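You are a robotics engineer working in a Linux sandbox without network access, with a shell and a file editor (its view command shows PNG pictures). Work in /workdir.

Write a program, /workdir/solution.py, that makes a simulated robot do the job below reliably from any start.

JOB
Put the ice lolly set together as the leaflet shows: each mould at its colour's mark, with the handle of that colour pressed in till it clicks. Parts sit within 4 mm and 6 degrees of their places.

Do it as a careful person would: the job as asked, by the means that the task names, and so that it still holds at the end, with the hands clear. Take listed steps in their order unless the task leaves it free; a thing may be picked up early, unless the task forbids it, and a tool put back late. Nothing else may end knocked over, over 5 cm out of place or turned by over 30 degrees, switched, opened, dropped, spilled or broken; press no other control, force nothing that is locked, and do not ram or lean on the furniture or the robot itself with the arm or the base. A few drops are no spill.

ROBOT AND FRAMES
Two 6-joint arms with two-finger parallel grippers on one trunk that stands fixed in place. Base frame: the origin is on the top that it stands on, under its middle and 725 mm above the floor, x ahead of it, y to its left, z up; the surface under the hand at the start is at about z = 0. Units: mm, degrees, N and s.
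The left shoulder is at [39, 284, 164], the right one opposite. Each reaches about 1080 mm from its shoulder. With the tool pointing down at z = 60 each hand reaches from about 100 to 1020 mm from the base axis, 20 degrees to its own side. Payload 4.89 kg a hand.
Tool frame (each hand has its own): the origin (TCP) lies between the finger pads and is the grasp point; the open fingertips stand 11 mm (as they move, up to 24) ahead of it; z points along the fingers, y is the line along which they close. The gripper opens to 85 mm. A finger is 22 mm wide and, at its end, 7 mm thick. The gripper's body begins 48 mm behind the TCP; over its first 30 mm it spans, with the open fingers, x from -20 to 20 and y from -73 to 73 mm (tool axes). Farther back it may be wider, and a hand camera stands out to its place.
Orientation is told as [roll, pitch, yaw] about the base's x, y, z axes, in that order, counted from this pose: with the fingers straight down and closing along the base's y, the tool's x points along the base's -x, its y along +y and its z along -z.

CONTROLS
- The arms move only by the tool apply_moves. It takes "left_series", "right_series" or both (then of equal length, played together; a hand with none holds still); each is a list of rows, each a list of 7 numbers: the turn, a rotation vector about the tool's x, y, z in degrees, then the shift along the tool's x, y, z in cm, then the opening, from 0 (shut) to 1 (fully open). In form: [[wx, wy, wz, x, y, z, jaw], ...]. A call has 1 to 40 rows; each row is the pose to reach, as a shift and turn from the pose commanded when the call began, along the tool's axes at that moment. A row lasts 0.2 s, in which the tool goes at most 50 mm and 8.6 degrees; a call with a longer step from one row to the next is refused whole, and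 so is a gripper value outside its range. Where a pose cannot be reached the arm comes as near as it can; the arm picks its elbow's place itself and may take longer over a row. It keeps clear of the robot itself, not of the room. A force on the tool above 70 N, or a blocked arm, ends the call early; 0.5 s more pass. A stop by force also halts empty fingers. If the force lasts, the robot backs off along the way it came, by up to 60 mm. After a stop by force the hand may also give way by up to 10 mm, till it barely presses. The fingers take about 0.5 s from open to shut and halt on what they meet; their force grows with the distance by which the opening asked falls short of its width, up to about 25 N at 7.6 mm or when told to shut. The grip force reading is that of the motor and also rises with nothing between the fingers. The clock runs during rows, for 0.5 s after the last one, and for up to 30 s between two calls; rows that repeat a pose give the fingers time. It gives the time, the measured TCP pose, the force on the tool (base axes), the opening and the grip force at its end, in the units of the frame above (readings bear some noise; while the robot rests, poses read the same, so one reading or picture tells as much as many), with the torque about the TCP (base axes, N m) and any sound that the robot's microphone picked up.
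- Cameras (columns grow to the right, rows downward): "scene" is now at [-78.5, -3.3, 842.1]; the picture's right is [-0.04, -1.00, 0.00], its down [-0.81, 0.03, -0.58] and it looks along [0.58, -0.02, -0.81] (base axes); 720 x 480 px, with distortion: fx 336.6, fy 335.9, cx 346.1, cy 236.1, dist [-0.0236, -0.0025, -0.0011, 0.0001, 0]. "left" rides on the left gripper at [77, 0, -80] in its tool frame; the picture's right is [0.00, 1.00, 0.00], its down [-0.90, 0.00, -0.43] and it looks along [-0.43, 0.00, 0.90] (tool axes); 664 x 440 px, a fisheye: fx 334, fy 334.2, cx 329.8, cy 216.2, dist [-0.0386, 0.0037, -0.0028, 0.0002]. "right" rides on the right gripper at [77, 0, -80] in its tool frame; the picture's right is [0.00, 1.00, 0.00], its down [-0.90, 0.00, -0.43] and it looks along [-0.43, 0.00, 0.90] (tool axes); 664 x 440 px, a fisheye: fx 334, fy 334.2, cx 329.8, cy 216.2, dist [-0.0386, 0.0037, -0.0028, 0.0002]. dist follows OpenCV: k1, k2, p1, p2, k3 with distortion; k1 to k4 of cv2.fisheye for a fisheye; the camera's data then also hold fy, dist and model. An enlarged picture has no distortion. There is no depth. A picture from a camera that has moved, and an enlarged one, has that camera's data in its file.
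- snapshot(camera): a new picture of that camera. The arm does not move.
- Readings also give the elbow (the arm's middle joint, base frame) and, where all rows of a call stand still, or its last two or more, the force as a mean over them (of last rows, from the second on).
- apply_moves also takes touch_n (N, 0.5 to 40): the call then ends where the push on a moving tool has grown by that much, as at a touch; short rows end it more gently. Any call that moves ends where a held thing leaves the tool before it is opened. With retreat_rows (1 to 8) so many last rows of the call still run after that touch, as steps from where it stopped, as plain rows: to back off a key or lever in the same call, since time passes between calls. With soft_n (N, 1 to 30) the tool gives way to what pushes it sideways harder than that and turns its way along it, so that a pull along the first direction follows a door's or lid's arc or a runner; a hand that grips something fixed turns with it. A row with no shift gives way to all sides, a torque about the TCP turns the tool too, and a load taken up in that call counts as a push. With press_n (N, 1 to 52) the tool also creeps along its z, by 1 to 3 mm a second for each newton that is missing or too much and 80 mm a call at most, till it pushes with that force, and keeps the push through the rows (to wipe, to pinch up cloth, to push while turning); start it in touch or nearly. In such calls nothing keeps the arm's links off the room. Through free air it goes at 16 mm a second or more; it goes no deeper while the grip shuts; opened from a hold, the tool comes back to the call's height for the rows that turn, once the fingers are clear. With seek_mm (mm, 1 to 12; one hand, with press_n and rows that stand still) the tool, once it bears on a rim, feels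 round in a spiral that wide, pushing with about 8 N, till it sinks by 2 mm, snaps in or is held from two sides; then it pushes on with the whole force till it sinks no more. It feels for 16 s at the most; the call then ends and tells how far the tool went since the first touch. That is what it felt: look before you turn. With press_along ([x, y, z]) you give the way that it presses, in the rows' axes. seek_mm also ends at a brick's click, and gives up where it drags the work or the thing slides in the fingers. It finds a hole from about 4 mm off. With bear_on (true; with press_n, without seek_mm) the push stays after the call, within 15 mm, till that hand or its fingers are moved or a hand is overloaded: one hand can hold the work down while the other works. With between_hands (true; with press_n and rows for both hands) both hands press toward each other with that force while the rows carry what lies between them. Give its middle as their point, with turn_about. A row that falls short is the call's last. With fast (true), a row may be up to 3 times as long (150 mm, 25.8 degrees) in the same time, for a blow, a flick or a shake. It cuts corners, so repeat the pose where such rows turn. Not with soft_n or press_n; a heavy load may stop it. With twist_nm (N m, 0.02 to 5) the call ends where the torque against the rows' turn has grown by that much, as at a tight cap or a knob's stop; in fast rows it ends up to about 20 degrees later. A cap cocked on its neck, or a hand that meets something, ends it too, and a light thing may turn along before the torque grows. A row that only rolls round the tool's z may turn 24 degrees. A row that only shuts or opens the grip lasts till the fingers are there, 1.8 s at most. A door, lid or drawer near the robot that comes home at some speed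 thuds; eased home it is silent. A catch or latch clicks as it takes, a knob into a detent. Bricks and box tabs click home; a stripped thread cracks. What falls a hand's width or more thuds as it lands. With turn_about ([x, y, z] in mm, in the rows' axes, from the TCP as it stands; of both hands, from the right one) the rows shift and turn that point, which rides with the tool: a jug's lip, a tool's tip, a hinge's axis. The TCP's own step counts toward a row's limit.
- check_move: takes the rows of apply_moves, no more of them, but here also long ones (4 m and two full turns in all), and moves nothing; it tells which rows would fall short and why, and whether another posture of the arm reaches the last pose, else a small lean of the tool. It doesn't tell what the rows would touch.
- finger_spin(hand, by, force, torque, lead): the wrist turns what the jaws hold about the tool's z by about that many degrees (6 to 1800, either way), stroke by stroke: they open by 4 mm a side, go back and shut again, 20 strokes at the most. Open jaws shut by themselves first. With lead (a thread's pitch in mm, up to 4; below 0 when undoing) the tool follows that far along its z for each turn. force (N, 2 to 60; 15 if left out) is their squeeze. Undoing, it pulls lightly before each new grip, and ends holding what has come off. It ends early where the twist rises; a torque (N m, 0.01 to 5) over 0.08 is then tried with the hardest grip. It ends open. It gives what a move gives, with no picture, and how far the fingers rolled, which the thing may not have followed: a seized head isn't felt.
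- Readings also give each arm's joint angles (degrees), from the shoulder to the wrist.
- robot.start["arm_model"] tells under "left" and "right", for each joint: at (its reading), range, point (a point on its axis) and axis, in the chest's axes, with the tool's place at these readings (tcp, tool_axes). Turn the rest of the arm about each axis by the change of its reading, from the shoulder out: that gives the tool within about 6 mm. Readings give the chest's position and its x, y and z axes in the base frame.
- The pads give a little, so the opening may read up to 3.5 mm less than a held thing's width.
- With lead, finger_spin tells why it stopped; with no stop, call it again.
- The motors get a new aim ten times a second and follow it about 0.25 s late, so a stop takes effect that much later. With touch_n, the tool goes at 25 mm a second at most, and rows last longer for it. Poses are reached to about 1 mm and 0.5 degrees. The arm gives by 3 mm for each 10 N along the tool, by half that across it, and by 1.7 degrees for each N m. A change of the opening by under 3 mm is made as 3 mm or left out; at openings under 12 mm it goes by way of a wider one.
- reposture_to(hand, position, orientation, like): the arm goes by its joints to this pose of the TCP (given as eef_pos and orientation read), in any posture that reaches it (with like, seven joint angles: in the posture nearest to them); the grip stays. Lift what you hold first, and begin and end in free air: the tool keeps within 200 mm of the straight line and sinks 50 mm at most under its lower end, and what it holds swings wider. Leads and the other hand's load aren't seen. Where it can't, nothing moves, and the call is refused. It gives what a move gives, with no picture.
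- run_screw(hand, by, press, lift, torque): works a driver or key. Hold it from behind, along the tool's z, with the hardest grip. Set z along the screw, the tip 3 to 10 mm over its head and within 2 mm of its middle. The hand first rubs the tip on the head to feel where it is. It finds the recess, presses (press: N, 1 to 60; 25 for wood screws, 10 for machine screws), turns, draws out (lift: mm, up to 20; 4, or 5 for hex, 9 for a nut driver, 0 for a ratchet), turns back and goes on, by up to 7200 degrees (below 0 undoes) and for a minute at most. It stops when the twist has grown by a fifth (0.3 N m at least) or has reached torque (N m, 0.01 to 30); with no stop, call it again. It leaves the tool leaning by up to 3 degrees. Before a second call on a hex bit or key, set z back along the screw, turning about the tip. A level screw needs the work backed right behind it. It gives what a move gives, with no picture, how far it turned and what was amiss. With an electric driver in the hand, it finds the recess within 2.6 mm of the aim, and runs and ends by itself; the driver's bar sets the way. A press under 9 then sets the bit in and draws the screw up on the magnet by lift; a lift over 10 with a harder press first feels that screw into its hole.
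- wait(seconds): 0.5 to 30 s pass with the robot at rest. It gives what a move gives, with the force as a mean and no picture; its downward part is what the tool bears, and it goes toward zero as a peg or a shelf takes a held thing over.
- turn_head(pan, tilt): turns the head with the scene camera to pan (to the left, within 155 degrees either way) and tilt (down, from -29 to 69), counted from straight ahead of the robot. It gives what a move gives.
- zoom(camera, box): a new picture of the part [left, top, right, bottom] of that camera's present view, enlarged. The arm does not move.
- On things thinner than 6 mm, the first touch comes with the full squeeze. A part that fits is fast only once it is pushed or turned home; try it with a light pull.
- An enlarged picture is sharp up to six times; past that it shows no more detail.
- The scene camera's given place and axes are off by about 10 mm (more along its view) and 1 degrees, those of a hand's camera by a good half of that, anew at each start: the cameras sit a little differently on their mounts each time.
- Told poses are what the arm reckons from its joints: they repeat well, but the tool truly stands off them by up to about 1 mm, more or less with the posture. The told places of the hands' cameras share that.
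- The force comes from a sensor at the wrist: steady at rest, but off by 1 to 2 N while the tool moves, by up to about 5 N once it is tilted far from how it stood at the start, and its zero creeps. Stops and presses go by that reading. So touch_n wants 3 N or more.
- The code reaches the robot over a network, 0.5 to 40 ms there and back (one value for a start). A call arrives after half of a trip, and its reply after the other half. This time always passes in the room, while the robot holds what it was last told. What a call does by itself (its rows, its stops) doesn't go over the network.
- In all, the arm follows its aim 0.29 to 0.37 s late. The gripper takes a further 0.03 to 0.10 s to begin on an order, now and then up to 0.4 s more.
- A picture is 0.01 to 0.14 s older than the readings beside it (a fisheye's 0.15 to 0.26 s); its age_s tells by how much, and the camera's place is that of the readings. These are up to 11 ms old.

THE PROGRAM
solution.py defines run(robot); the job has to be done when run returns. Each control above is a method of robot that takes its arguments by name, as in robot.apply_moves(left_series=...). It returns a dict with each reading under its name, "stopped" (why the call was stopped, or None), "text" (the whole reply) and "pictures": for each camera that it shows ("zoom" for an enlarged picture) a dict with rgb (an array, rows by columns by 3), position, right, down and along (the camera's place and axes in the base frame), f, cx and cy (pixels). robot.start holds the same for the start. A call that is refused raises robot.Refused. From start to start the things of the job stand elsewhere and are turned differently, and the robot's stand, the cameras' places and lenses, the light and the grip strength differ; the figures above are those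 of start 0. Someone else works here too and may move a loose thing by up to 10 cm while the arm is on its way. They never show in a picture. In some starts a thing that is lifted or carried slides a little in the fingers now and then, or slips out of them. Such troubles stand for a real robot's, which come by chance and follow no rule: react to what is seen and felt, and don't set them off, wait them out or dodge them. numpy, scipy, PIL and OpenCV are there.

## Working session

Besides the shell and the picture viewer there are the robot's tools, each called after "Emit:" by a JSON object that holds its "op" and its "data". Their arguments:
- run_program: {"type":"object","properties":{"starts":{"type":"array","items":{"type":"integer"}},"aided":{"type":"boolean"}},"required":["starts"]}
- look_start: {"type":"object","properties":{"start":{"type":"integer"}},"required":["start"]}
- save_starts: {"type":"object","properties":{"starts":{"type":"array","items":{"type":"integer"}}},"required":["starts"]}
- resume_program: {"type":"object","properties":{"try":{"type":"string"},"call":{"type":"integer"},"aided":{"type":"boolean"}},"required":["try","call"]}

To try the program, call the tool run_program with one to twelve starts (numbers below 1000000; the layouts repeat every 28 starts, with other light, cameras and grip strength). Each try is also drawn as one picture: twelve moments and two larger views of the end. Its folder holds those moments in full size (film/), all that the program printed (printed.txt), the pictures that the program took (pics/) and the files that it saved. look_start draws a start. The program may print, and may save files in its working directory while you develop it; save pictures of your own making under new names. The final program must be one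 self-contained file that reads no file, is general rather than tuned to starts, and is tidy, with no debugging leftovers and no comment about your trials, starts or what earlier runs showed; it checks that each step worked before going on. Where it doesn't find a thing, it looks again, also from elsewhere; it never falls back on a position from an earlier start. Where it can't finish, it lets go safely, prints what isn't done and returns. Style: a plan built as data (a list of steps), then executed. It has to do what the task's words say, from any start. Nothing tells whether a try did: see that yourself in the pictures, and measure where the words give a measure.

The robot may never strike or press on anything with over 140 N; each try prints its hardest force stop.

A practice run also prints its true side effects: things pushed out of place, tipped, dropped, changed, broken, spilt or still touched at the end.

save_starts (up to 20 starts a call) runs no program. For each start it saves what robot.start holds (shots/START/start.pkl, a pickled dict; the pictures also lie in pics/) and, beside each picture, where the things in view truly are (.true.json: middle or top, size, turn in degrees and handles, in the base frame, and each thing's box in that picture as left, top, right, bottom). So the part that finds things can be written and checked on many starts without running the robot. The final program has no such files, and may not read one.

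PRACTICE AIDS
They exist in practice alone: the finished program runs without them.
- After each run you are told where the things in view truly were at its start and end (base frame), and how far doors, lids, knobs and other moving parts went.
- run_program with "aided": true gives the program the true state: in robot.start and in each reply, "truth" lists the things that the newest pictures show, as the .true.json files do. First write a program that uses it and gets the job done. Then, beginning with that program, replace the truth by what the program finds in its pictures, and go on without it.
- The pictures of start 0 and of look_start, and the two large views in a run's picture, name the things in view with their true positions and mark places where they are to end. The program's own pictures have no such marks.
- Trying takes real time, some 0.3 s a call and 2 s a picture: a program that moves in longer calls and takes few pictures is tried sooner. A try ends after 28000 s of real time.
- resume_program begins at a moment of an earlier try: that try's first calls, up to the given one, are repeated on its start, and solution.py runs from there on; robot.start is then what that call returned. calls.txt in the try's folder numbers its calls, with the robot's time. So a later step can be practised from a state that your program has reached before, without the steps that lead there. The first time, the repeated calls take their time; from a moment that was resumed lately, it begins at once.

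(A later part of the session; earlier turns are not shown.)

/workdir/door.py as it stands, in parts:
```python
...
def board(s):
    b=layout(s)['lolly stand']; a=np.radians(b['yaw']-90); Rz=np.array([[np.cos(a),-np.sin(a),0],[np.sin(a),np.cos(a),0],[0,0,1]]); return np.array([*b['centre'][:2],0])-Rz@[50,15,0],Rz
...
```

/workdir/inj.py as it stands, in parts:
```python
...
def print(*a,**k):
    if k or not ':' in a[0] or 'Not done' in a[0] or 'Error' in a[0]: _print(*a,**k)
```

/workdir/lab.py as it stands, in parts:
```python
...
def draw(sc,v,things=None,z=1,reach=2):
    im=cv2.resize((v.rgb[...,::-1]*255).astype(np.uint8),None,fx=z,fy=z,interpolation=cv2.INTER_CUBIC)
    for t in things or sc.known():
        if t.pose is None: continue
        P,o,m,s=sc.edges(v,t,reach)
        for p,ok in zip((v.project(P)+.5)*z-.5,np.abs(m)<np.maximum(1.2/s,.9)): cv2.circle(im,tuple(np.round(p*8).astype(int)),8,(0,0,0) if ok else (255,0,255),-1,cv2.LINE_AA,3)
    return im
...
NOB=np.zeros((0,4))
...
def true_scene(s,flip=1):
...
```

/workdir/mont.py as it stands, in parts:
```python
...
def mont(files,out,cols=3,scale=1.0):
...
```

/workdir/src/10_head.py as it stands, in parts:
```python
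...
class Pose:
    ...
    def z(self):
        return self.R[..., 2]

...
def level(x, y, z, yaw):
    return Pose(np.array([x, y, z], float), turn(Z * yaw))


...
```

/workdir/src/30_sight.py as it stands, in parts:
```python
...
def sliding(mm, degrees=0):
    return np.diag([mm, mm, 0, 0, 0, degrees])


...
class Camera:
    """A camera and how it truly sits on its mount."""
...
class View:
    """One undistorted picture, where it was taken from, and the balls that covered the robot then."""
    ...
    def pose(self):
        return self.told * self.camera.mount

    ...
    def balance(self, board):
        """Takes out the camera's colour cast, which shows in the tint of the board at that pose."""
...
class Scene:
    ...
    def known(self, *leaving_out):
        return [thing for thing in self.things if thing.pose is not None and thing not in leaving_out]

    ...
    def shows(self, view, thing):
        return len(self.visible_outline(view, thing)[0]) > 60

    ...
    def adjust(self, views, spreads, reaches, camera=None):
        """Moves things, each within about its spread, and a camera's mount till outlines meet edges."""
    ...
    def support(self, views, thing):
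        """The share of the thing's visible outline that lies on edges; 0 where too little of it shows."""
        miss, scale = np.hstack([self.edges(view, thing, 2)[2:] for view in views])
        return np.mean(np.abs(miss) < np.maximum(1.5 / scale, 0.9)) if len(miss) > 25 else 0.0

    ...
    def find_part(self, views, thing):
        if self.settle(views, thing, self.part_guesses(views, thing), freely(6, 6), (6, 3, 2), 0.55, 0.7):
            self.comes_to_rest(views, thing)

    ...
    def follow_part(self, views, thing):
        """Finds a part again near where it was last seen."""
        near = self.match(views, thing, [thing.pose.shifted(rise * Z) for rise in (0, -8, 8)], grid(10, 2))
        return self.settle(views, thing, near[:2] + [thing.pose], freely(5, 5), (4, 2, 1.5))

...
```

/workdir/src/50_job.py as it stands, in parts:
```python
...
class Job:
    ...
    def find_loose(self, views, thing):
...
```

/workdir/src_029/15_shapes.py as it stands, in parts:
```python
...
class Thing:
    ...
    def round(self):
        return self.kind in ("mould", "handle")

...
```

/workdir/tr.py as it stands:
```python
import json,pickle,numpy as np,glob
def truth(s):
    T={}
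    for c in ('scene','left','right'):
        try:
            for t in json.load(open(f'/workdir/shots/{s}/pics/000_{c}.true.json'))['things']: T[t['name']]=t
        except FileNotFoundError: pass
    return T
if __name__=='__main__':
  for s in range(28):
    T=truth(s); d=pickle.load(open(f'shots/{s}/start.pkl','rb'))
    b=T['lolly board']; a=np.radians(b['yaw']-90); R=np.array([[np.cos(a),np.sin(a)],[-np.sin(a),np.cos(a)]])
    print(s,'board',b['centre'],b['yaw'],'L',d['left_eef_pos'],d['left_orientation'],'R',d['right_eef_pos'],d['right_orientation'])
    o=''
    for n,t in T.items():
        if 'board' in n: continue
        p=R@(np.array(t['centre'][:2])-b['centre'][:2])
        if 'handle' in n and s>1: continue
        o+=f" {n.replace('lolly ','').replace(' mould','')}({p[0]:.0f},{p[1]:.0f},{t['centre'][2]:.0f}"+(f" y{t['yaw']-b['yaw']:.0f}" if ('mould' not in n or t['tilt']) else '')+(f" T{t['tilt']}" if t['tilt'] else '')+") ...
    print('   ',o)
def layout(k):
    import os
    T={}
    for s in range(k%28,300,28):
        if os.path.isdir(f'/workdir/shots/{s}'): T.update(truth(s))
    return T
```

Emit:
{"op": "run_program", "data": {"starts": [671189,797084,63233,799858,481782,525379,633153,310094,960815,92594]}}

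```text
start 671189: the program ran to its end; ended at 636 s after 303 calls; force stops 0; side effects: none; picture: runs/030_start671189/film.png
truly, at the start (base frame, mm): lolly frame middle [269.0, -71.0, 30.0], turned 135.0 degrees; red lolly mould middle [679.0, -313.0, 17.0], turned -136.0 degrees; orange lolly mould middle [590.0, -340.0, 36.0], turned 134.0 degrees; yellow lolly mould middle [477.0, -173.0, 48.0], turned 135.0 degrees; green lolly mould middle [424.0, -226.0, 48.0], turned 135.0 degrees; blue lolly mould middle [474.0, -276.0, 48.0], turned 135.0 degrees; purple lolly mould middle [527.0, -223.0, 48.0], turned 135.0 degrees; red lolly handle middle [187.0, 95.0, 64.0], turned 135.0 degrees; orange lolly handle middle [255.0, 255.0, 64.0], turned 135.0 degrees; yellow lolly handle middle [198.0, 198.0, 64.0], turned 135.0 degrees; green lolly handle middle [301.0, 209.0, 64.0], turned 135.0 degrees; blue lolly handle middle [141.0, 141.0, 64.0], turned 135.0 degrees; purple lolly handle middle [244.0, 152.0, 64.0], turned 135.0 degrees; lolly leaflet middle [169.0, -243.0, 133.0], turned 134.0 degrees; lolly stand middle [414.0, 11.0, 39.0], turned 135.0 degrees; lolly board middle [389.0, -35.0, 33.0], turned 135.0 degrees
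truly, at the end (base frame, mm): lolly frame middle [413.0, 10.0, 56.0], turned 135.0 degrees; red lolly mould middle [504.0, -82.0, 58.0], turned 120.0 degrees; orange lolly mould middle [467.0, -46.0, 58.0], turned 149.0 degrees; yellow lolly mould middle [430.0, -9.0, 58.0], turned 150.0 degrees; green lolly mould middle [395.0, 29.0, 58.0], turned 150.0 degrees; blue lolly mould middle [357.0, 66.0, 58.0], turned 150.0 degrees; purple lolly mould middle [321.0, 103.0, 58.0], turned 150.0 degrees; red lolly handle middle [504.0, -82.0, 86.0], turned 150.0 degrees; orange lolly handle middle [467.0, -46.0, 86.0], turned 106.0 degrees; yellow lolly handle middle [430.0, -9.0, 86.0], turned 120.0 degrees; green lolly handle middle [395.0, 29.0, 86.0], turned 120.0 degrees; blue lolly handle middle [357.0, 66.0, 86.0], turned 150.0 degrees; purple lolly handle middle [321.0, 103.0, 86.0], turned 135.0 degrees
The lolly set is put together.

start 797084: the program ran to its end; ended at 680 s after 329 calls; force stops 0; side effects: none; picture: runs/030_start797084/film.png
truly, at the start (base frame, mm): lolly frame middle [390.0, 10.0, 30.0], turned 90.0 degrees; red lolly mould middle [472.0, -458.0, 18.0], turned -5.0 degrees; orange lolly mould middle [415.0, -381.0, 48.0], turned -92.0 degrees; yellow lolly mould middle [465.0, -210.0, 48.0], turned 90.0 degrees; green lolly mould middle [390.0, -210.0, 48.0], turned 90.0 degrees; blue lolly mould middle [390.0, -280.0, 48.0], turned 90.0 degrees; purple lolly mould middle [465.0, -280.0, 48.0], turned 90.0 degrees; red lolly handle middle [450.0, 185.0, 64.0], turned 90.0 degrees; orange lolly handle middle [610.0, 250.0, 64.0], turned 90.0 degrees; yellow lolly handle middle [530.0, 250.0, 64.0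], turned 90.0 degrees; green lolly handle middle [610.0, 185.0, 64.0], turned 90.0 degrees; blue lolly handle middle [450.0, 250.0, 64.0], turned 90.0 degrees; purple lolly handle middle [530.0, 185.0, 64.0], turned 90.0 degrees; lolly stand middle [550.0, -35.0, 39.0], turned 90.0 degrees; lolly board middle [500.0, -50.0, 33.0], turned 90.0 degrees; lolly leaflet middle [210.0, -109.0, 133.0], turned 92.0 degrees
truly, at the end (base frame, mm): lolly frame middle [551.0, -35.0, 56.0], turned 90.0 degrees; red lolly mould middle [552.0, -165.0, 58.0], turned 62.0 degrees; orange lolly mould middle [550.0, -113.0, 58.0], turned -46.0 degrees; yellow lolly mould middle [552.0, -61.0, 58.0], turned 105.0 degrees; green lolly mould middle [552.0, -10.0, 58.0], turned 105.0 degrees; blue lolly mould middle [551.0, 44.0, 58.0], turned 120.0 degrees; purple lolly mould middle [551.0, 95.0, 58.0], turned 135.0 degrees; red lolly handle middle [552.0, -165.0, 86.0], turned 60.0 degrees; orange lolly handle middle [550.0, -113.0, 86.0], turned 59.0 degrees; yellow lolly handle middle [552.0, -61.0, 86.0], turned 60.0 degrees; green lolly handle middle [552.0, -10.0, 86.0], turned 75.0 degrees; blue lolly handle middle [551.0, 44.0, 86.0], turned 76.0 degrees; purple lolly handle middle [551.0, 95.0, 86.0], turned 75.0 degrees
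The lolly set is put together.

start 63233: the program ran to its end; ended at 690 s after 333 calls; force stops 0; side effects: none; picture: runs/030_start63233/film.png
truly, at the start (base frame, mm): lolly frame middle [390.0, -40.0, 30.0], turned 90.0 degrees; red lolly mould middle [526.0, -486.0, 18.0], turned 5.0 degrees; orange lolly mould middle [390.0, -400.0, 48.0], turned 90.0 degrees; yellow lolly mould middle [479.0, -219.0, 48.0], turned -18.0 degrees; green lolly mould middle [390.0, -260.0, 48.0], turned 90.0 degrees; blue lolly mould middle [390.0, -330.0, 48.0], turned 90.0 degrees; purple lolly mould middle [510.0, -315.0, 48.0], turned -107.0 degrees; red lolly handle middle [450.0, 135.0, 64.0], turned 90.0 degrees; orange lolly handle middle [610.0, 200.0, 64.0], turned 90.0 degrees; yellow lolly handle middle [530.0, 200.0, 64.0], turned 90.0 degrees; green lolly handle middle [610.0, 135.0, 64.0], turned 90.0 degrees; blue lolly handle middle [450.0, 200.0, 64.0], turned 90.0 degrees; purple lolly handle middle [530.0, 135.0, 64.0], turned 90.0 degrees; lolly stand middle [550.0, -85.0, 39.0], turned 90.0 degrees; lolly board middle [500.0, -100.0, 33.0], turned 90.0 degrees; lolly leaflet middle [168.0, -36.0, 133.0], turned 86.0 degrees
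truly, at the end (base frame, mm): lolly frame middle [550.0, -84.0, 56.0], turned 90.0 degrees; red lolly mould middle [549.0, -213.0, 58.0], turned 70.0 degrees; orange lolly mould middle [550.0, -162.0, 58.0], turned 120.0 degrees; yellow lolly mould middle [549.0, -109.0, 58.0], turned -2.0 degrees; green lolly mould middle [550.0, -57.0, 58.0], turned 120.0 degrees; blue lolly mould middle [551.0, -4.0, 58.0], turned 135.0 degrees; purple lolly mould middle [551.0, 46.0, 58.0], turned -76.0 degrees; red lolly handle middle [549.0, -213.0, 86.0], turned 60.0 degrees; orange lolly handle middle [550.0, -162.0, 86.0], turned 60.0 degrees; yellow lolly handle middle [549.0, -109.0, 86.0], turned 60.0 degrees; green lolly handle middle [550.0, -57.0, 86.0], turned 75.0 degrees; blue lolly handle middle [551.0, -4.0, 86.0], turned 75.0 degrees; purple lolly handle middle [551.0, 46.0, 86.0], turned 75.0 degrees
The lolly set is put together.

start 799858: the program ran to its end; ended at 653 s after 318 calls; force stops 0; side effects: none; picture: runs/030_start799858/film.png
truly, at the start (base frame, mm): lolly frame middle [390.0, -90.0, 30.0], turned 90.0 degrees; red lolly mould middle [513.0, -485.0, 48.0], turned 142.0 degrees; orange lolly mould middle [430.0, -541.0, 36.0], turned 93.0 degrees; yellow lolly mould middle [465.0, -310.0, 48.0], turned 90.0 degrees; green lolly mould middle [390.0, -310.0, 48.0], turned 90.0 degrees; blue lolly mould middle [390.0, -380.0, 48.0], turned 90.0 degrees; purple lolly mould middle [465.0, -380.0, 48.0], turned 90.0 degrees; red lolly handle middle [450.0, 85.0, 64.0], turned 90.0 degrees; orange lolly handle middle [610.0, 150.0, 64.0], turned 90.0 degrees; yellow lolly handle middle [530.0, 150.0, 64.0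], turned 90.0 degrees; green lolly handle middle [610.0, 85.0, 64.0], turned 90.0 degrees; blue lolly handle middle [450.0, 150.0, 64.0], turned 90.0 degrees; purple lolly handle middle [530.0, 85.0, 64.0], turned 90.0 degrees; lolly leaflet middle [229.0, -141.0, 133.0], turned 89.0 degrees; lolly stand middle [550.0, -135.0, 39.0], turned 90.0 degrees; lolly board middle [500.0, -150.0, 33.0], turned 90.0 degrees
truly, at the end (base frame, mm): lolly frame middle [551.0, -135.0, 56.0], turned 90.0 degrees; red lolly mould middle [550.0, -265.0, 58.0], turned 157.0 degrees; orange lolly mould middle [550.0, -213.0, 58.0], turned 137.0 degrees; yellow lolly mould middle [550.0, -160.0, 58.0], turned 105.0 degrees; green lolly mould middle [551.0, -109.0, 58.0], turned 122.0 degrees; blue lolly mould middle [552.0, -57.0, 58.0], turned 135.0 degrees; purple lolly mould middle [551.0, -5.0, 58.0], turned 136.0 degrees; red lolly handle middle [550.0, -265.0, 86.0], turned 75.0 degrees; orange lolly handle middle [550.0, -213.0, 86.0], turned 60.0 degrees; yellow lolly handle middle [550.0, -160.0, 86.0], turned 60.0 degrees; green lolly handle middle [551.0, -109.0, 86.0], turned 75.0 degrees; blue lolly handle middle [552.0, -57.0, 86.0], turned 75.0 degrees; purple lolly handle middle [551.0, -5.0, 86.0], turned 89.0 degrees
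The lolly set is put together.

start 481782: the program ran to its end; ended at 679 s after 330 calls; force stops 0; side effects: none; picture: runs/030_start481782/film.png
truly, at the start (base frame, mm): lolly frame middle [390.0, 10.0, 30.0], turned 90.0 degrees; red lolly mould middle [443.0, -441.0, 17.0], turned 0.0 degrees; orange lolly mould middle [390.0, -350.0, 48.0], turned 90.0 degrees; yellow lolly mould middle [465.0, -210.0, 48.0], turned 90.0 degrees; green lolly mould middle [390.0, -210.0, 48.0], turned 90.0 degrees; blue lolly mould middle [390.0, -280.0, 48.0], turned 90.0 degrees; purple lolly mould middle [465.0, -280.0, 48.0], turned 90.0 degrees; red lolly handle middle [450.0, 185.0, 64.0], turned 90.0 degrees; orange lolly handle middle [610.0, 250.0, 64.0], turned 90.0 degrees; yellow lolly handle middle [530.0, 250.0, 64.0], turned 90.0 degrees; green lolly handle middle [610.0, 185.0, 64.0], turned 90.0 degrees; blue lolly handle middle [450.0, 250.0, 64.0], turned 90.0 degrees; purple lolly handle middle [530.0, 185.0, 64.0], turned 90.0 degrees; lolly stand middle [550.0, -35.0, 39.0], turned 90.0 degrees; lolly board middle [500.0, -50.0, 33.0], turned 90.0 degrees; lolly leaflet middle [168.0, -92.0, 133.0], turned 90.0 degrees
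truly, at the end (base frame, mm): lolly frame middle [551.0, -36.0, 56.0], turned 90.0 degrees; red lolly mould middle [550.0, -165.0, 58.0], turned -179.0 degrees; orange lolly mould middle [550.0, -115.0, 58.0], turned 120.0 degrees; yellow lolly mould middle [551.0, -62.0, 58.0], turned 105.0 degrees; green lolly mould middle [549.0, -10.0, 58.0], turned 105.0 degrees; blue lolly mould middle [550.0, 43.0, 58.0], turned 120.0 degrees; purple lolly mould middle [550.0, 94.0, 58.0], turned 120.0 degrees; red lolly handle middle [550.0, -165.0, 86.0], turned 61.0 degrees; orange lolly handle middle [550.0, -115.0, 86.0], turned 60.0 degrees; yellow lolly handle middle [551.0, -62.0, 86.0], turned 59.0 degrees; green lolly handle middle [549.0, -10.0, 86.0], turned 75.0 degrees; blue lolly handle middle [550.0, 43.0, 86.0], turned 75.0 degrees; purple lolly handle middle [550.0, 94.0, 86.0], turned 75.0 degrees
The lolly set is put together.

start 525379: the program ran to its end; ended at 1024 s after 457 calls; force stops 0; side effects: none; picture: runs/030_start525379/film.png
truly, at the start (base frame, mm): lolly frame middle [390.0, 10.0, 30.0], turned 90.0 degrees; red lolly mould middle [507.0, -462.0, 18.0], turned -175.0 degrees; orange lolly mould middle [390.0, -350.0, 48.0], turned 90.0 degrees; yellow lolly mould middle [465.0, -210.0, 48.0], turned 90.0 degrees; green lolly mould middle [390.0, -210.0, 48.0], turned 90.0 degrees; blue lolly mould middle [390.0, -280.0, 48.0], turned 90.0 degrees; purple lolly mould middle [465.0, -280.0, 48.0], turned 90.0 degrees; red lolly handle middle [450.0, 185.0, 64.0], turned 90.0 degrees; orange lolly handle middle [610.0, 250.0, 64.0], turned 90.0 degrees; yellow lolly handle middle [530.0, 250.0,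 64.0], turned 90.0 degrees; green lolly handle middle [610.0, 185.0, 64.0], turned 90.0 degrees; blue lolly handle middle [450.0, 250.0, 64.0], turned 90.0 degrees; purple lolly handle middle [530.0, 185.0, 64.0], turned 90.0 degrees; lolly stand middle [550.0, -35.0, 39.0], turned 90.0 degrees; lolly board middle [500.0, -50.0, 33.0], turned 90.0 degrees; lolly leaflet middle [182.0, -129.0, 133.0], turned 91.0 degrees
truly, at the end (base frame, mm): lolly frame middle [550.0, -34.0, 56.0], turned 90.0 degrees; red lolly mould middle [571.0, -428.0, 17.0], turned 27.0 degrees; orange lolly mould middle [550.0, -111.0, 58.0], turned 120.0 degrees; yellow lolly mould middle [550.0, -60.0, 58.0], turned 75.0 degrees; green lolly mould middle [549.0, -8.0, 58.0], turned 105.0 degrees; blue lolly mould middle [550.0, 44.0, 58.0], turned 89.0 degrees; purple lolly mould middle [551.0, 97.0, 58.0], turned 105.0 degrees; red lolly handle middle [450.0, 185.0, 64.0], turned 90.0 degrees; orange lolly handle middle [550.0, -111.0, 86.0], turned 60.0 degrees; yellow lolly handle middle [550.0, -60.0, 86.0], turned 60.0 degrees; green lolly handle middle [549.0, -8.0, 86.0], turned 75.0 degrees; blue lolly handle middle [550.0, 44.0, 86.0], turned 75.0 degrees; purple lolly handle middle [551.0, 97.0, 86.0], turned 116.0 degrees
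red mould to its mark: the red mould cannot be reached by either hand
red mould to its mark: the red mould slipped out of the fingers
red mould to its mark: the red mould is not where it was
red mould to its mark: the red mould is not where it was
red mould to its mark: the red mould is not where it was
red mould to its mark: the red mould is not where it was
purple handle clicked in: the purple handle slipped out of the fingers
purple handle clicked in: the purple handle is not between the fingers
Not done: red mould to its mark; red handle clicked in; look the set over

start 633153: the program ran to its end; ended at 623 s after 310 calls; force stops 0; side effects: none; picture: runs/030_start633153/film.png
truly, at the start (base frame, mm): lolly frame middle [269.0, -71.0, 30.0], turned 135.0 degrees; red lolly mould middle [655.0, -301.0, 36.0], turned 98.0 degrees; orange lolly mould middle [597.0, -410.0, 18.0], turned 48.0 degrees; yellow lolly mould middle [477.0, -173.0, 48.0], turned 135.0 degrees; green lolly mould middle [424.0, -226.0, 48.0], turned 135.0 degrees; blue lolly mould middle [474.0, -276.0, 48.0], turned 135.0 degrees; purple lolly mould middle [527.0, -223.0, 48.0], turned 135.0 degrees; red lolly handle middle [187.0, 95.0, 64.0], turned 135.0 degrees; orange lolly handle middle [255.0, 255.0, 64.0], turned 135.0 degrees; yellow lolly handle middle [198.0, 198.0, 64.0], turned 135.0 degrees; green lolly handle middle [301.0, 209.0, 64.0], turned 135.0 degrees; blue lolly handle middle [141.0, 141.0, 64.0], turned 135.0 degrees; purple lolly handle middle [244.0, 152.0, 64.0], turned 135.0 degrees; lolly stand middle [414.0, 11.0, 39.0], turned 135.0 degrees; lolly leaflet middle [218.0, -268.0, 133.0], turned 133.0 degrees; lolly board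 middle [389.0, -35.0, 33.0], turned 135.0 degrees
truly, at the end (base frame, mm): lolly frame middle [414.0, 11.0, 56.0], turned 135.0 degrees; red lolly mould middle [507.0, -81.0, 58.0], turned 98.0 degrees; orange lolly mould middle [468.0, -44.0, 58.0], turned 165.0 degrees; yellow lolly mould middle [433.0, -6.0, 58.0], turned 120.0 degrees; green lolly mould middle [395.0, 31.0, 58.0], turned 150.0 degrees; blue lolly mould middle [358.0, 66.0, 58.0], turned 135.0 degrees; purple lolly mould middle [320.0, 104.0, 58.0], turned 150.0 degrees; red lolly handle middle [507.0, -81.0, 86.0], turned 151.0 degrees; orange lolly handle middle [468.0, -44.0, 86.0], turned 105.0 degrees; yellow lolly handle middle [433.0, -6.0, 86.0], turned 120.0 degrees; green lolly handle middle [395.0, 31.0, 86.0], turned 119.0 degrees; blue lolly handle middle [358.0, 66.0, 86.0], turned 150.0 degrees; purple lolly handle middle [320.0, 104.0, 86.0], turned 134.0 degrees
The lolly set is put together.

start 310094: the program ran to its end; ended at 662 s after 325 calls; force stops 0; side effects: none; picture: runs/030_start310094/film.png
truly, at the start (base frame, mm): lolly frame middle [390.0, 10.0, 30.0], turned 90.0 degrees; red lolly mould middle [480.0, -429.0, 36.0], turned -131.0 degrees; orange lolly mould middle [446.0, -435.0, 17.0], turned -177.0 degrees; yellow lolly mould middle [465.0, -210.0, 48.0], turned 90.0 degrees; green lolly mould middle [390.0, -210.0, 48.0], turned 90.0 degrees; blue lolly mould middle [390.0, -280.0, 48.0], turned 90.0 degrees; purple lolly mould middle [465.0, -280.0, 48.0], turned 90.0 degrees; red lolly handle middle [450.0, 185.0, 64.0], turned 90.0 degrees; orange lolly handle middle [610.0, 250.0, 64.0], turned 90.0 degrees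; yellow lolly handle middle [530.0, 250.0, 64.0], turned 90.0 degrees; green lolly handle middle [610.0, 185.0, 64.0], turned 90.0 degrees; blue lolly handle middle [450.0, 250.0, 64.0], turned 90.0 degrees; purple lolly handle middle [530.0, 185.0, 64.0], turned 90.0 degrees; lolly board middle [500.0, -50.0, 33.0], turned 90.0 degrees; lolly stand middle [550.0, -35.0, 39.0], turned 90.0 degrees; lolly leaflet middle [212.0, -22.0, 133.0], turned 84.0 degrees
truly, at the end (base frame, mm): lolly frame middle [551.0, -36.0, 56.0], turned 90.0 degrees; red lolly mould middle [550.0, -165.0, 58.0], turned -117.0 degrees; orange lolly mould middle [551.0, -114.0, 58.0], turned 151.0 degrees; yellow lolly mould middle [550.0, -63.0, 58.0], turned 105.0 degrees; green lolly mould middle [551.0, -10.0, 58.0], turned 105.0 degrees; blue lolly mould middle [551.0, 43.0, 58.0], turned 120.0 degrees; purple lolly mould middle [550.0, 94.0, 58.0], turned 135.0 degrees; red lolly handle middle [550.0, -165.0, 86.0], turned 60.0 degrees; orange lolly handle middle [551.0, -114.0, 86.0], turned 60.0 degrees; yellow lolly handle middle [550.0, -63.0, 86.0], turned 60.0 degrees; green lolly handle middle [551.0, -10.0, 86.0], turned 75.0 degrees; blue lolly handle middle [551.0, 43.0, 86.0], turned 75.0 degrees; purple lolly handle middle [550.0, 94.0, 86.0], turned 75.0 degrees
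The lolly set is put together.

start 960815: the program ran to its end; ended at 707 s after 332 calls; force stops 0; side effects: none; picture: runs/030_start960815/film.png
truly, at the start (base frame, mm): lolly frame middle [390.0, -90.0, 30.0], turned 90.0 degrees; red lolly mould middle [446.0, -532.0, 17.0], turned 2.0 degrees; orange lolly mould middle [373.0, -548.0, 36.0], turned -42.0 degrees; yellow lolly mould middle [465.0, -310.0, 48.0], turned 90.0 degrees; green lolly mould middle [390.0, -310.0, 48.0], turned 90.0 degrees; blue lolly mould middle [390.0, -380.0, 48.0], turned 90.0 degrees; purple lolly mould middle [465.0, -380.0, 48.0], turned 90.0 degrees; red lolly handle middle [450.0, 85.0, 64.0], turned 90.0 degrees; orange lolly handle middle [610.0, 150.0, 64.0], turned 90.0 degrees; yellow lolly handle middle [530.0, 150.0, 64.0], turned 90.0 degrees; green lolly handle middle [610.0, 85.0, 64.0], turned 90.0 degrees; blue lolly handle middle [450.0, 150.0, 64.0], turned 90.0 degrees; purple lolly handle middle [530.0, 85.0, 64.0], turned 90.0 degrees; lolly stand middle [550.0, -135.0, 39.0], turned 90.0 degrees; lolly board middle [500.0, -150.0, 33.0], turned 90.0 degrees; lolly leaflet middle [188.0, -50.0, 133.0], turned 94.0 degrees
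truly, at the end (base frame, mm): lolly frame middle [551.0, -135.0, 56.0], turned 90.0 degrees; red lolly mould middle [550.0, -265.0, 58.0], turned -30.0 degrees; orange lolly mould middle [551.0, -213.0, 58.0], turned 33.0 degrees; yellow lolly mould middle [550.0, -161.0, 58.0], turned 105.0 degrees; green lolly mould middle [550.0, -109.0, 58.0], turned 120.0 degrees; blue lolly mould middle [549.0, -58.0, 58.0], turned 135.0 degrees; purple lolly mould middle [550.0, -6.0, 58.0], turned 135.0 degrees; red lolly handle middle [550.0, -265.0, 86.0], turned 45.0 degrees; orange lolly handle middle [551.0, -213.0, 86.0], turned 60.0 degrees; yellow lolly handle middle [550.0, -161.0, 86.0], turned 60.0 degrees; green lolly handle middle [550.0, -109.0, 86.0], turned 74.0 degrees; blue lolly handle middle [549.0, -58.0, 86.0], turned 75.0 degrees; purple lolly handle middle [550.0, -6.0, 86.0], turned 91.0 degrees
The lolly set is put together.

start 92594: the program ran to its end; ended at 725 s after 349 calls; force stops 0; side effects: none; picture: runs/030_start92594/film.png
truly, at the start (base frame, mm): lolly frame middle [390.0, -90.0, 30.0], turned 90.0 degrees; red lolly mould middle [480.0, -513.0, 36.0], turned -37.0 degrees; orange lolly mould middle [353.0, -530.0, 18.0], turned 0.0 degrees; yellow lolly mould middle [465.0, -310.0, 48.0], turned 90.0 degrees; green lolly mould middle [390.0, -310.0, 48.0], turned 90.0 degrees; blue lolly mould middle [390.0, -380.0, 48.0], turned 90.0 degrees; purple lolly mould middle [465.0, -380.0, 48.0], turned 90.0 degrees; red lolly handle middle [450.0, 85.0, 64.0], turned 90.0 degrees; orange lolly handle middle [610.0, 150.0, 64.0], turned 90.0 degrees; yellow lolly handle middle [530.0, 150.0,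 64.0], turned 90.0 degrees; green lolly handle middle [610.0, 85.0, 64.0], turned 90.0 degrees; blue lolly handle middle [450.0, 150.0, 64.0], turned 90.0 degrees; purple lolly handle middle [530.0, 85.0, 64.0], turned 90.0 degrees; lolly leaflet middle [198.0, -118.0, 133.0], turned 81.0 degrees; lolly board middle [500.0, -150.0, 33.0], turned 90.0 degrees; lolly stand middle [550.0, -135.0, 39.0], turned 90.0 degrees
truly, at the end (base frame, mm): lolly frame middle [550.0, -134.0, 56.0], turned 90.0 degrees; red lolly mould middle [551.0, -266.0, 58.0], turned -21.0 degrees; orange lolly mould middle [550.0, -211.0, 58.0], turned 142.0 degrees; yellow lolly mould middle [550.0, -160.0, 58.0], turned 91.0 degrees; green lolly mould middle [550.0, -109.0, 58.0], turned 105.0 degrees; blue lolly mould middle [551.0, -56.0, 58.0], turned 135.0 degrees; purple lolly mould middle [550.0, -5.0, 58.0], turned 135.0 degrees; red lolly handle middle [551.0, -266.0, 86.0], turned 76.0 degrees; orange lolly handle middle [550.0, -211.0, 86.0], turned 60.0 degrees; yellow lolly handle middle [550.0, -160.0, 86.0], turned 61.0 degrees; green lolly handle middle [550.0, -109.0, 86.0], turned 75.0 degrees; blue lolly handle middle [551.0, -56.0, 86.0], turned 75.0 degrees; purple lolly handle middle [550.0, -5.0, 86.0], turned 90.0 degrees
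orange handle clicked in: the orange handle slipped out of the fingers
The lolly set is put together.
```

View /workdir/runs/030_start525379/film.png

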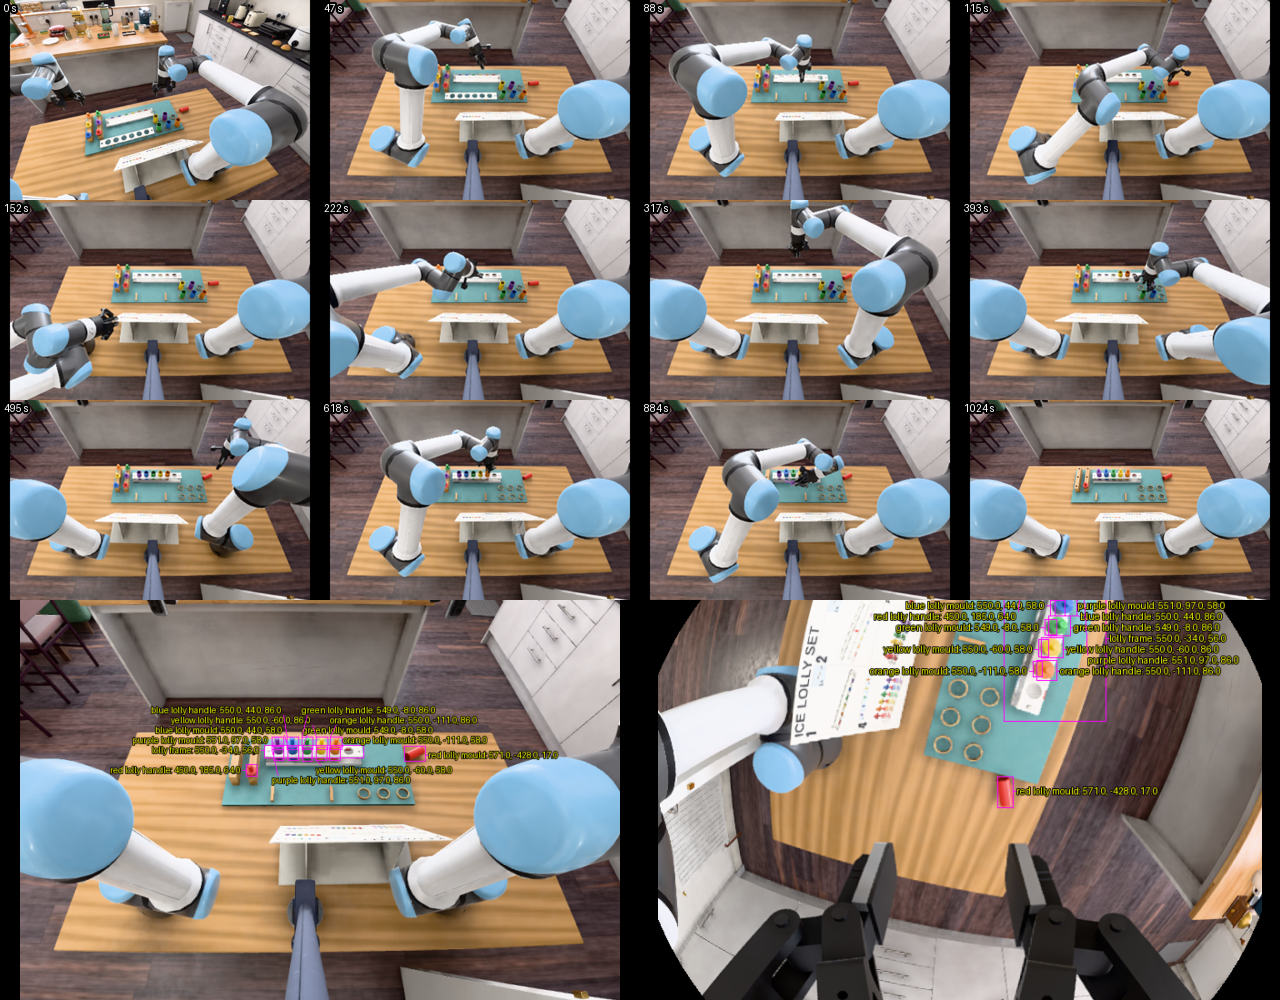

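```bash
cd /workdir && ls runs/030_start525379/pics | grep png | tr '\n' ' ' | cut -c1-1500; echo; grep -n zoom runs/030_start525379/calls.txt | cut -c1-110 | sed -n 1,100p | awk '{printf "%s | ", $0} NR%2==0{print ""}' | sed 's/zoom//g; s/camera=//g; s/box=//g' | cut -c1-170; cat see.py mont.py
```

```text
000_left.png 000_right.png 000_scene.png 002_zoom.png 005_zoom.png 008_zoom.png 010_zoom.png 014_zoom.png 019_zoom.png 022_zoom.png 025_zoom.png 029_zoom.png 038_zoom.png 049_zoom.png 050_zoom.png 053_zoom.png 055_zoom.png 058_zoom.png 076_zoom.png 079_zoom.png 080_zoom.png 081_zoom.png 083_zoom.png 086_zoom.png 088_zoom.png 100_zoom.png 103_zoom.png 105_zoom.png 107_zoom.png 109_zoom.png 112_zoom.png 115_zoom.png 117_zoom.png 120_zoom.png 122_zoom.png 124_zoom.png 136_zoom.png 137_zoom.png 138_zoom.png 141_zoom.png 149_zoom.png 157_zoom.png 158_zoom.png 161_zoom.png 169_zoom.png 177_zoom.png 178_zoom.png 181_zoom.png 189_zoom.png 198_zoom.png 199_zoom.png 202_zoom.png 210_zoom.png 218_zoom.png 219_zoom.png 222_zoom.png 230_zoom.png 238_zoom.png 239_zoom.png 242_zoom.png 244_zoom.png 245_zoom.png 246_zoom.png 248_zoom.png 250_zoom.png 251_zoom.png 252_zoom.png 254_zoom.png 257_zoom.png 258_zoom.png 259_zoom.png 261_zoom.png 263_zoom.png 264_zoom.png 265_zoom.png 277_zoom.png 287_zoom.png 288_zoom.png 291_zoom.png 298_zoom.png 309_zoom.png 310_zoom.png 313_zoom.png 320_zoom.png 329_zoom.png 330_zoom.png 333_zoom.png 340_zoom.png 351_zoom.png 352_zoom.png 355_zoom.png 362_zoom.png 373_zoom.png 374_zoom.png 377_zoom.png 385_zoom.png 386_zoom.png 387_zoom.png 389_zoom.png 391_zoom.png 393_zoom.png 397_zoom.png 399_zoom.png 401_zoom.png 408_zoom.png 415_zoom.png 417_zoom.png 419_zoom.png 422_zoom.png 424_zoom.png 426_zoom.png 434_zoom.png 441_zoom.png 448_zoom.png 458_zoom.png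 460

2:2 1.3 s  | 4:4 5.2 s  | 
6:6 11.4 s  | 8:8 15.0 s  | 
11:11 25.2 s  | 14:14 53.5 s  | 
16:16 58.6 s  | 18:18 67.8 s  | 
21:21 77.2 s  | 28:28 88.0 s  | 
37:37 101.2 s  | 38:38 101.3 s  | 
40:40 106.6 s  | 42:42 111.0 s  | 
44:44 115.1 s  | 57:57 160.6 s  | 
59:59 194.3 s  | 60:60 194.4 s  | 
61:61 194.8 s  | 63:63 200.2 s  | 
65:65 204.8 s  | 67:67 208.7 s  | 
77:77 243.5 s  | 79:79 250.4 s  | 
81:81 254.6 s  | 83:83 256.5 s  | 
85:85 260.4 s  | 87:87 265.4 s  | 
90:90 275.2 s  | 92:92 279.1 s  | 
94:94 283.4 s  | 96:96 286.1 s  | 
98:98 290.0 s  | 108:108 317.0 s  | 
109:109 317.1 s  | 110:110 320.9 s  | 
113:113 328.0 s  | 120:120 342.5 s  | 
127:127 355.0 s  | 128:128 355.1 s  | 
131:131 359.6 s  | 138:138 372.7 s  | 
146:146 386.1 s  | 147:147 386.2 s  | 
150:150 391.6 s  | 157:157 405.6 s  | 
165:165 418.9 s  | 166:166 419.1 s  | 
169:169 425.4 s  | 176:176 440.2 s  | 
184:184 453.5 s  | 185:185 453.7 s  | 
188:188 460.0 s  | 195:195 474.9 s  | 
203:203 488.2 s  | 204:204 488.3 s  | 
206:206 495.1 s  | 208:208 500.6 s  | 
209:209 500.7 s  | 210:210 501.4 s  | 
212:212 507.0 s  | 214:214 512.5 s  | 
215:215 512.6 s  | 216:216 513.2 s  | 
218:218 518.8 s  | 220:220 524.3 s  | 
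221:221 524.4 s  | 222:222 525.0 s  | 
224:224 530.7 s  | 226:226 536.2 s  | 
227:227 536.2 s  | 228:228 536.8 s  | 
239:239 566.5 s  | 248:248 587.2 s  | 
249:249 587.3 s  | 252:252 595.6 s  | 
259:259 609.3 s  | 269:269 626.4 s  | 
270:270 626.5 s  | 273:273 633.4 s  | 
280:280 646.7 s  | 288:288 660.5 s  | 
289:289 660.6 s  | 292:292 666.4 s  | 
299:299 679.0 s  | 309:309 696.1 s  | 
310:310 696.2 s  | 313:313 702.4 s  | 
320:320 715.2 s  | 330:330 732.4 s  | 
331:331 732.5 s  | 334:334 737.2 s  | 
342:342 752.2 s  | 343:343 752.3 s  | 
344:344 755.9 s  | 346:346 758.6 s  | 
348:348 763.9 s  | 350:350 766.4 s  | 
353:353 797.8 s  | 355:355 803.2 s  | 
exec(open('/workdir/lab.py').read())
ims=[]
for a in sys.argv[1:]:
    if not a.isdigit(): g=Log(a); continue
    i=int(a); sc=g.scene(min(i+1,len(g.L)-1)); s0=g.scene(i)
    for h in (g.L[i]['held'],g.L[min(i+1,len(g.L)-1)]['held']):
        if h!='None': sc.by[h].pose=s0.by[h].pose
    for t in sc.things: t.pose=t.pose or s0.by[str(t)].pose
    im=draw(sc,g.view(i)); cv2.putText(im,a,(5,30),0,1,(0,0,255),2); ims.append(im)
mont(ims,'/workdir/m.png',min(len(ims),4 if len(ims)!=6 else 3),.6 if len(ims)>2 else .8)
import sys,cv2,numpy as np
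def mont(files,out,cols=3,scale=1.0):
    ims=[cv2.imread(f) if isinstance(f,str) else f for f in files]
    h=max(i.shape[0] for i in ims);w=max(i.shape[1] for i in ims)
    rows=(len(ims)+cols-1)//cols
    M=np.zeros((rows*h,cols*w,3),np.uint8)
    for k,i in enumerate(ims):
        M[k//cols*h:k//cols*h+i.shape[0],k%cols*w:k%cols*w+i.shape[1]]=i
    if scale!=1: M=cv2.resize(M,None,fx=scale,fy=scale,interpolation=cv2.INTER_AREA)
    cv2.imwrite(out,M)
if __name__=='__main__':
    mont(sys.argv[4:],sys.argv[1],int(sys.argv[2]),float(sys.argv[3]))
```

```bash
cd /workdir && P=runs/030_start525379/pics; python mont.py m.png 4 0.6 $(for k in 100 103 105 107 109 112 115 117 120 122 124 242 244 245 248 250; do echo $P/${k}_zoom.png; done); cat $P/242_zoom.json; cat $P/244_zoom.json | tr -d '\n '
```

```text
{"position": [588.8, -385.3, 255.6], "right": [0.8697, -0.4936, -0.0039], "down": [-0.4431, -0.7841, 0.4346], "along": [-0.2176, -0.3764, -0.9006], "f": 328.7, "cx": 326.6, "cy": 451.0, "age_s": 0.155}{"position":[516.7,28.3,341.5],"right":[0.8673,0.4979,-0.0008],"down":[0.449,-0.7813,0.4336],"along":[0.2152,-0.3763,-0.9011],"f":225.3,"cx":326.0,"cy":393.1,"age_s":0.152}
```

View /workdir/m.png

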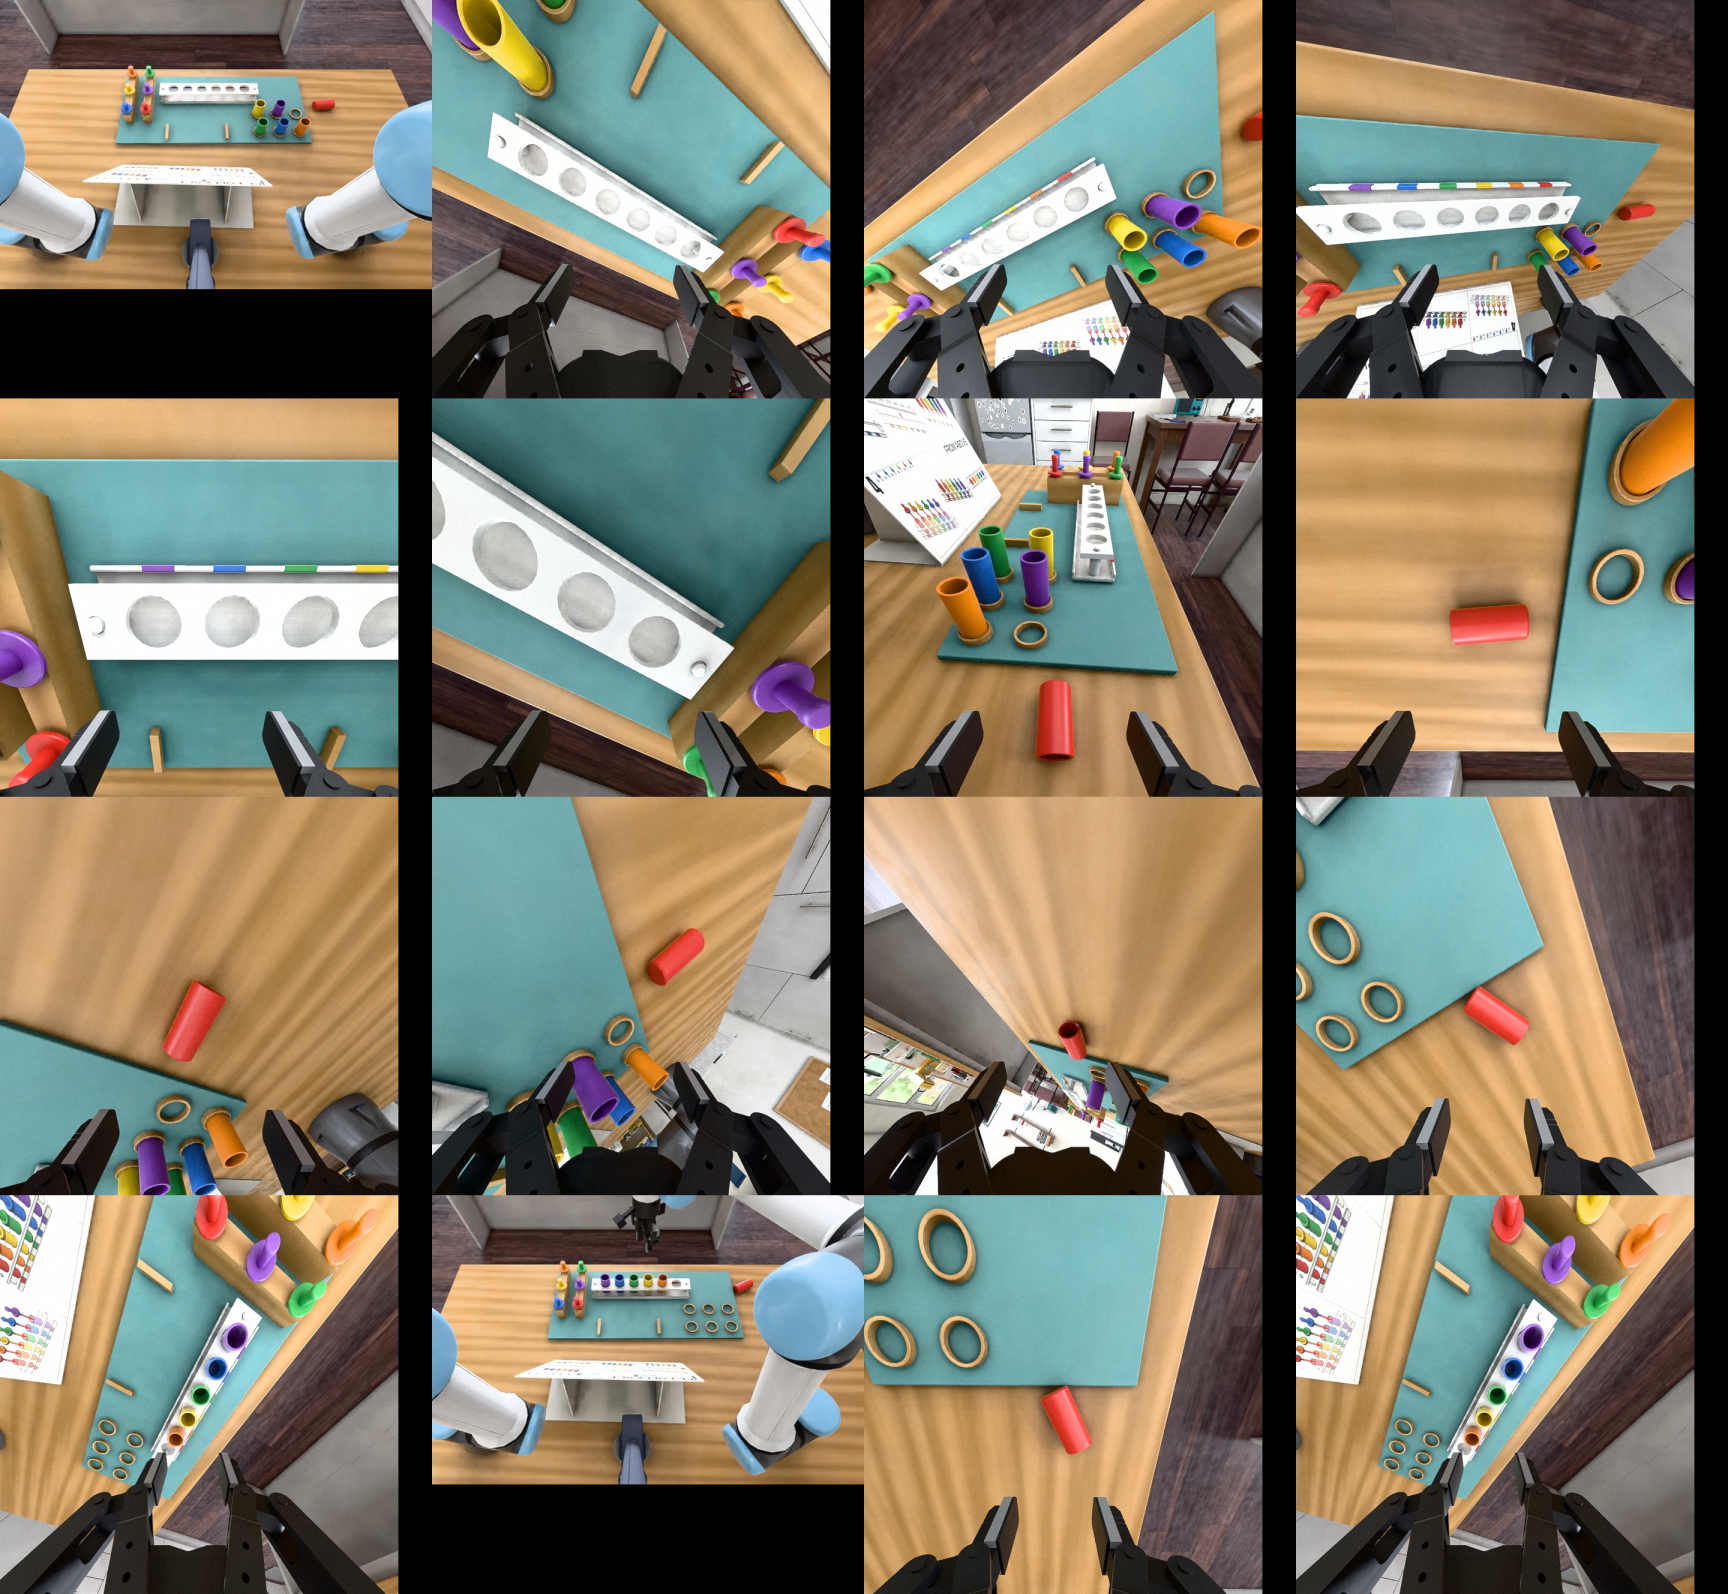

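```bash
cd /workdir && cat > t22.py <<'E'
from lab import *
P='runs/030_start525379/pics/'
cams={n:Camera(n) for n in('scene','right')}
def V(k,c):
    return View(dict(json.load(open(P+f'{k:03d}_zoom.json')),rgb=cv2.imread(P+f'{k:03d}_zoom.png')[...,::-1]),cams[c],NOB)
sc=true_scene(15); sc.leaflet.pose=None; sc.frame.pose=level(550,-34,56,0); m=sc.moulds['red']
for c,ks in(('right',(103,105,107,109,112)),('scene',(100,))):
    vs=[V(k,c) for k in ks]; [v.balance(sc.board.pose) for v in vs]
    sc.adjust(vs,dict.fromkeys(sc.known(m),sliding(0)),(14,10,6,3,2),cams[c]); print(c,cams[c].mount.p,sc.support(vs,sc.frame))
def W(*a):
    v=V(*a); v.balance(sc.board.pose); return v
j=Job.__new__(Job); j.scene=sc; m.pose=None
vs=[W(137,'scene'),W(136,'right')]; j.find_loose(vs,m); print(m.pose and (m.pose.p,m.pose.z.round(2).tolist(),sc.support(vs,m),[sc.shows(v,m) for v in vs]))
ims=[draw(sc,v,[m]) for v in vs]
v=W(242,'right'); ims.append(draw(sc,v,[m])); print(sc.follow_part([v],m),m.pose.p,m.pose.z)
m.pose=None; sc.find_part([v],m); print(m.pose.p,m.pose.z.round(2).tolist(),sc.support([v],m))
mont(ims,'m.png',3,.7)
E
python t22.py
```

```text
right [ 2.9 -1.3  0.5] 0.9919354838709677
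scene [-0.8  4.7 -5.3] 0.9880952380952381
(array([ 571.4, -428.6,   17.4]), [0.42, -0.91, 0.0], np.float64(0.8553459119496856), [True, False])
True [ 572.4 -428.4   18.6] [ 0.5 -0.9 -0. ]
[ 572.3 -428.5   17.4] [0.45, -0.89, 0.0] 0.9912280701754386
```

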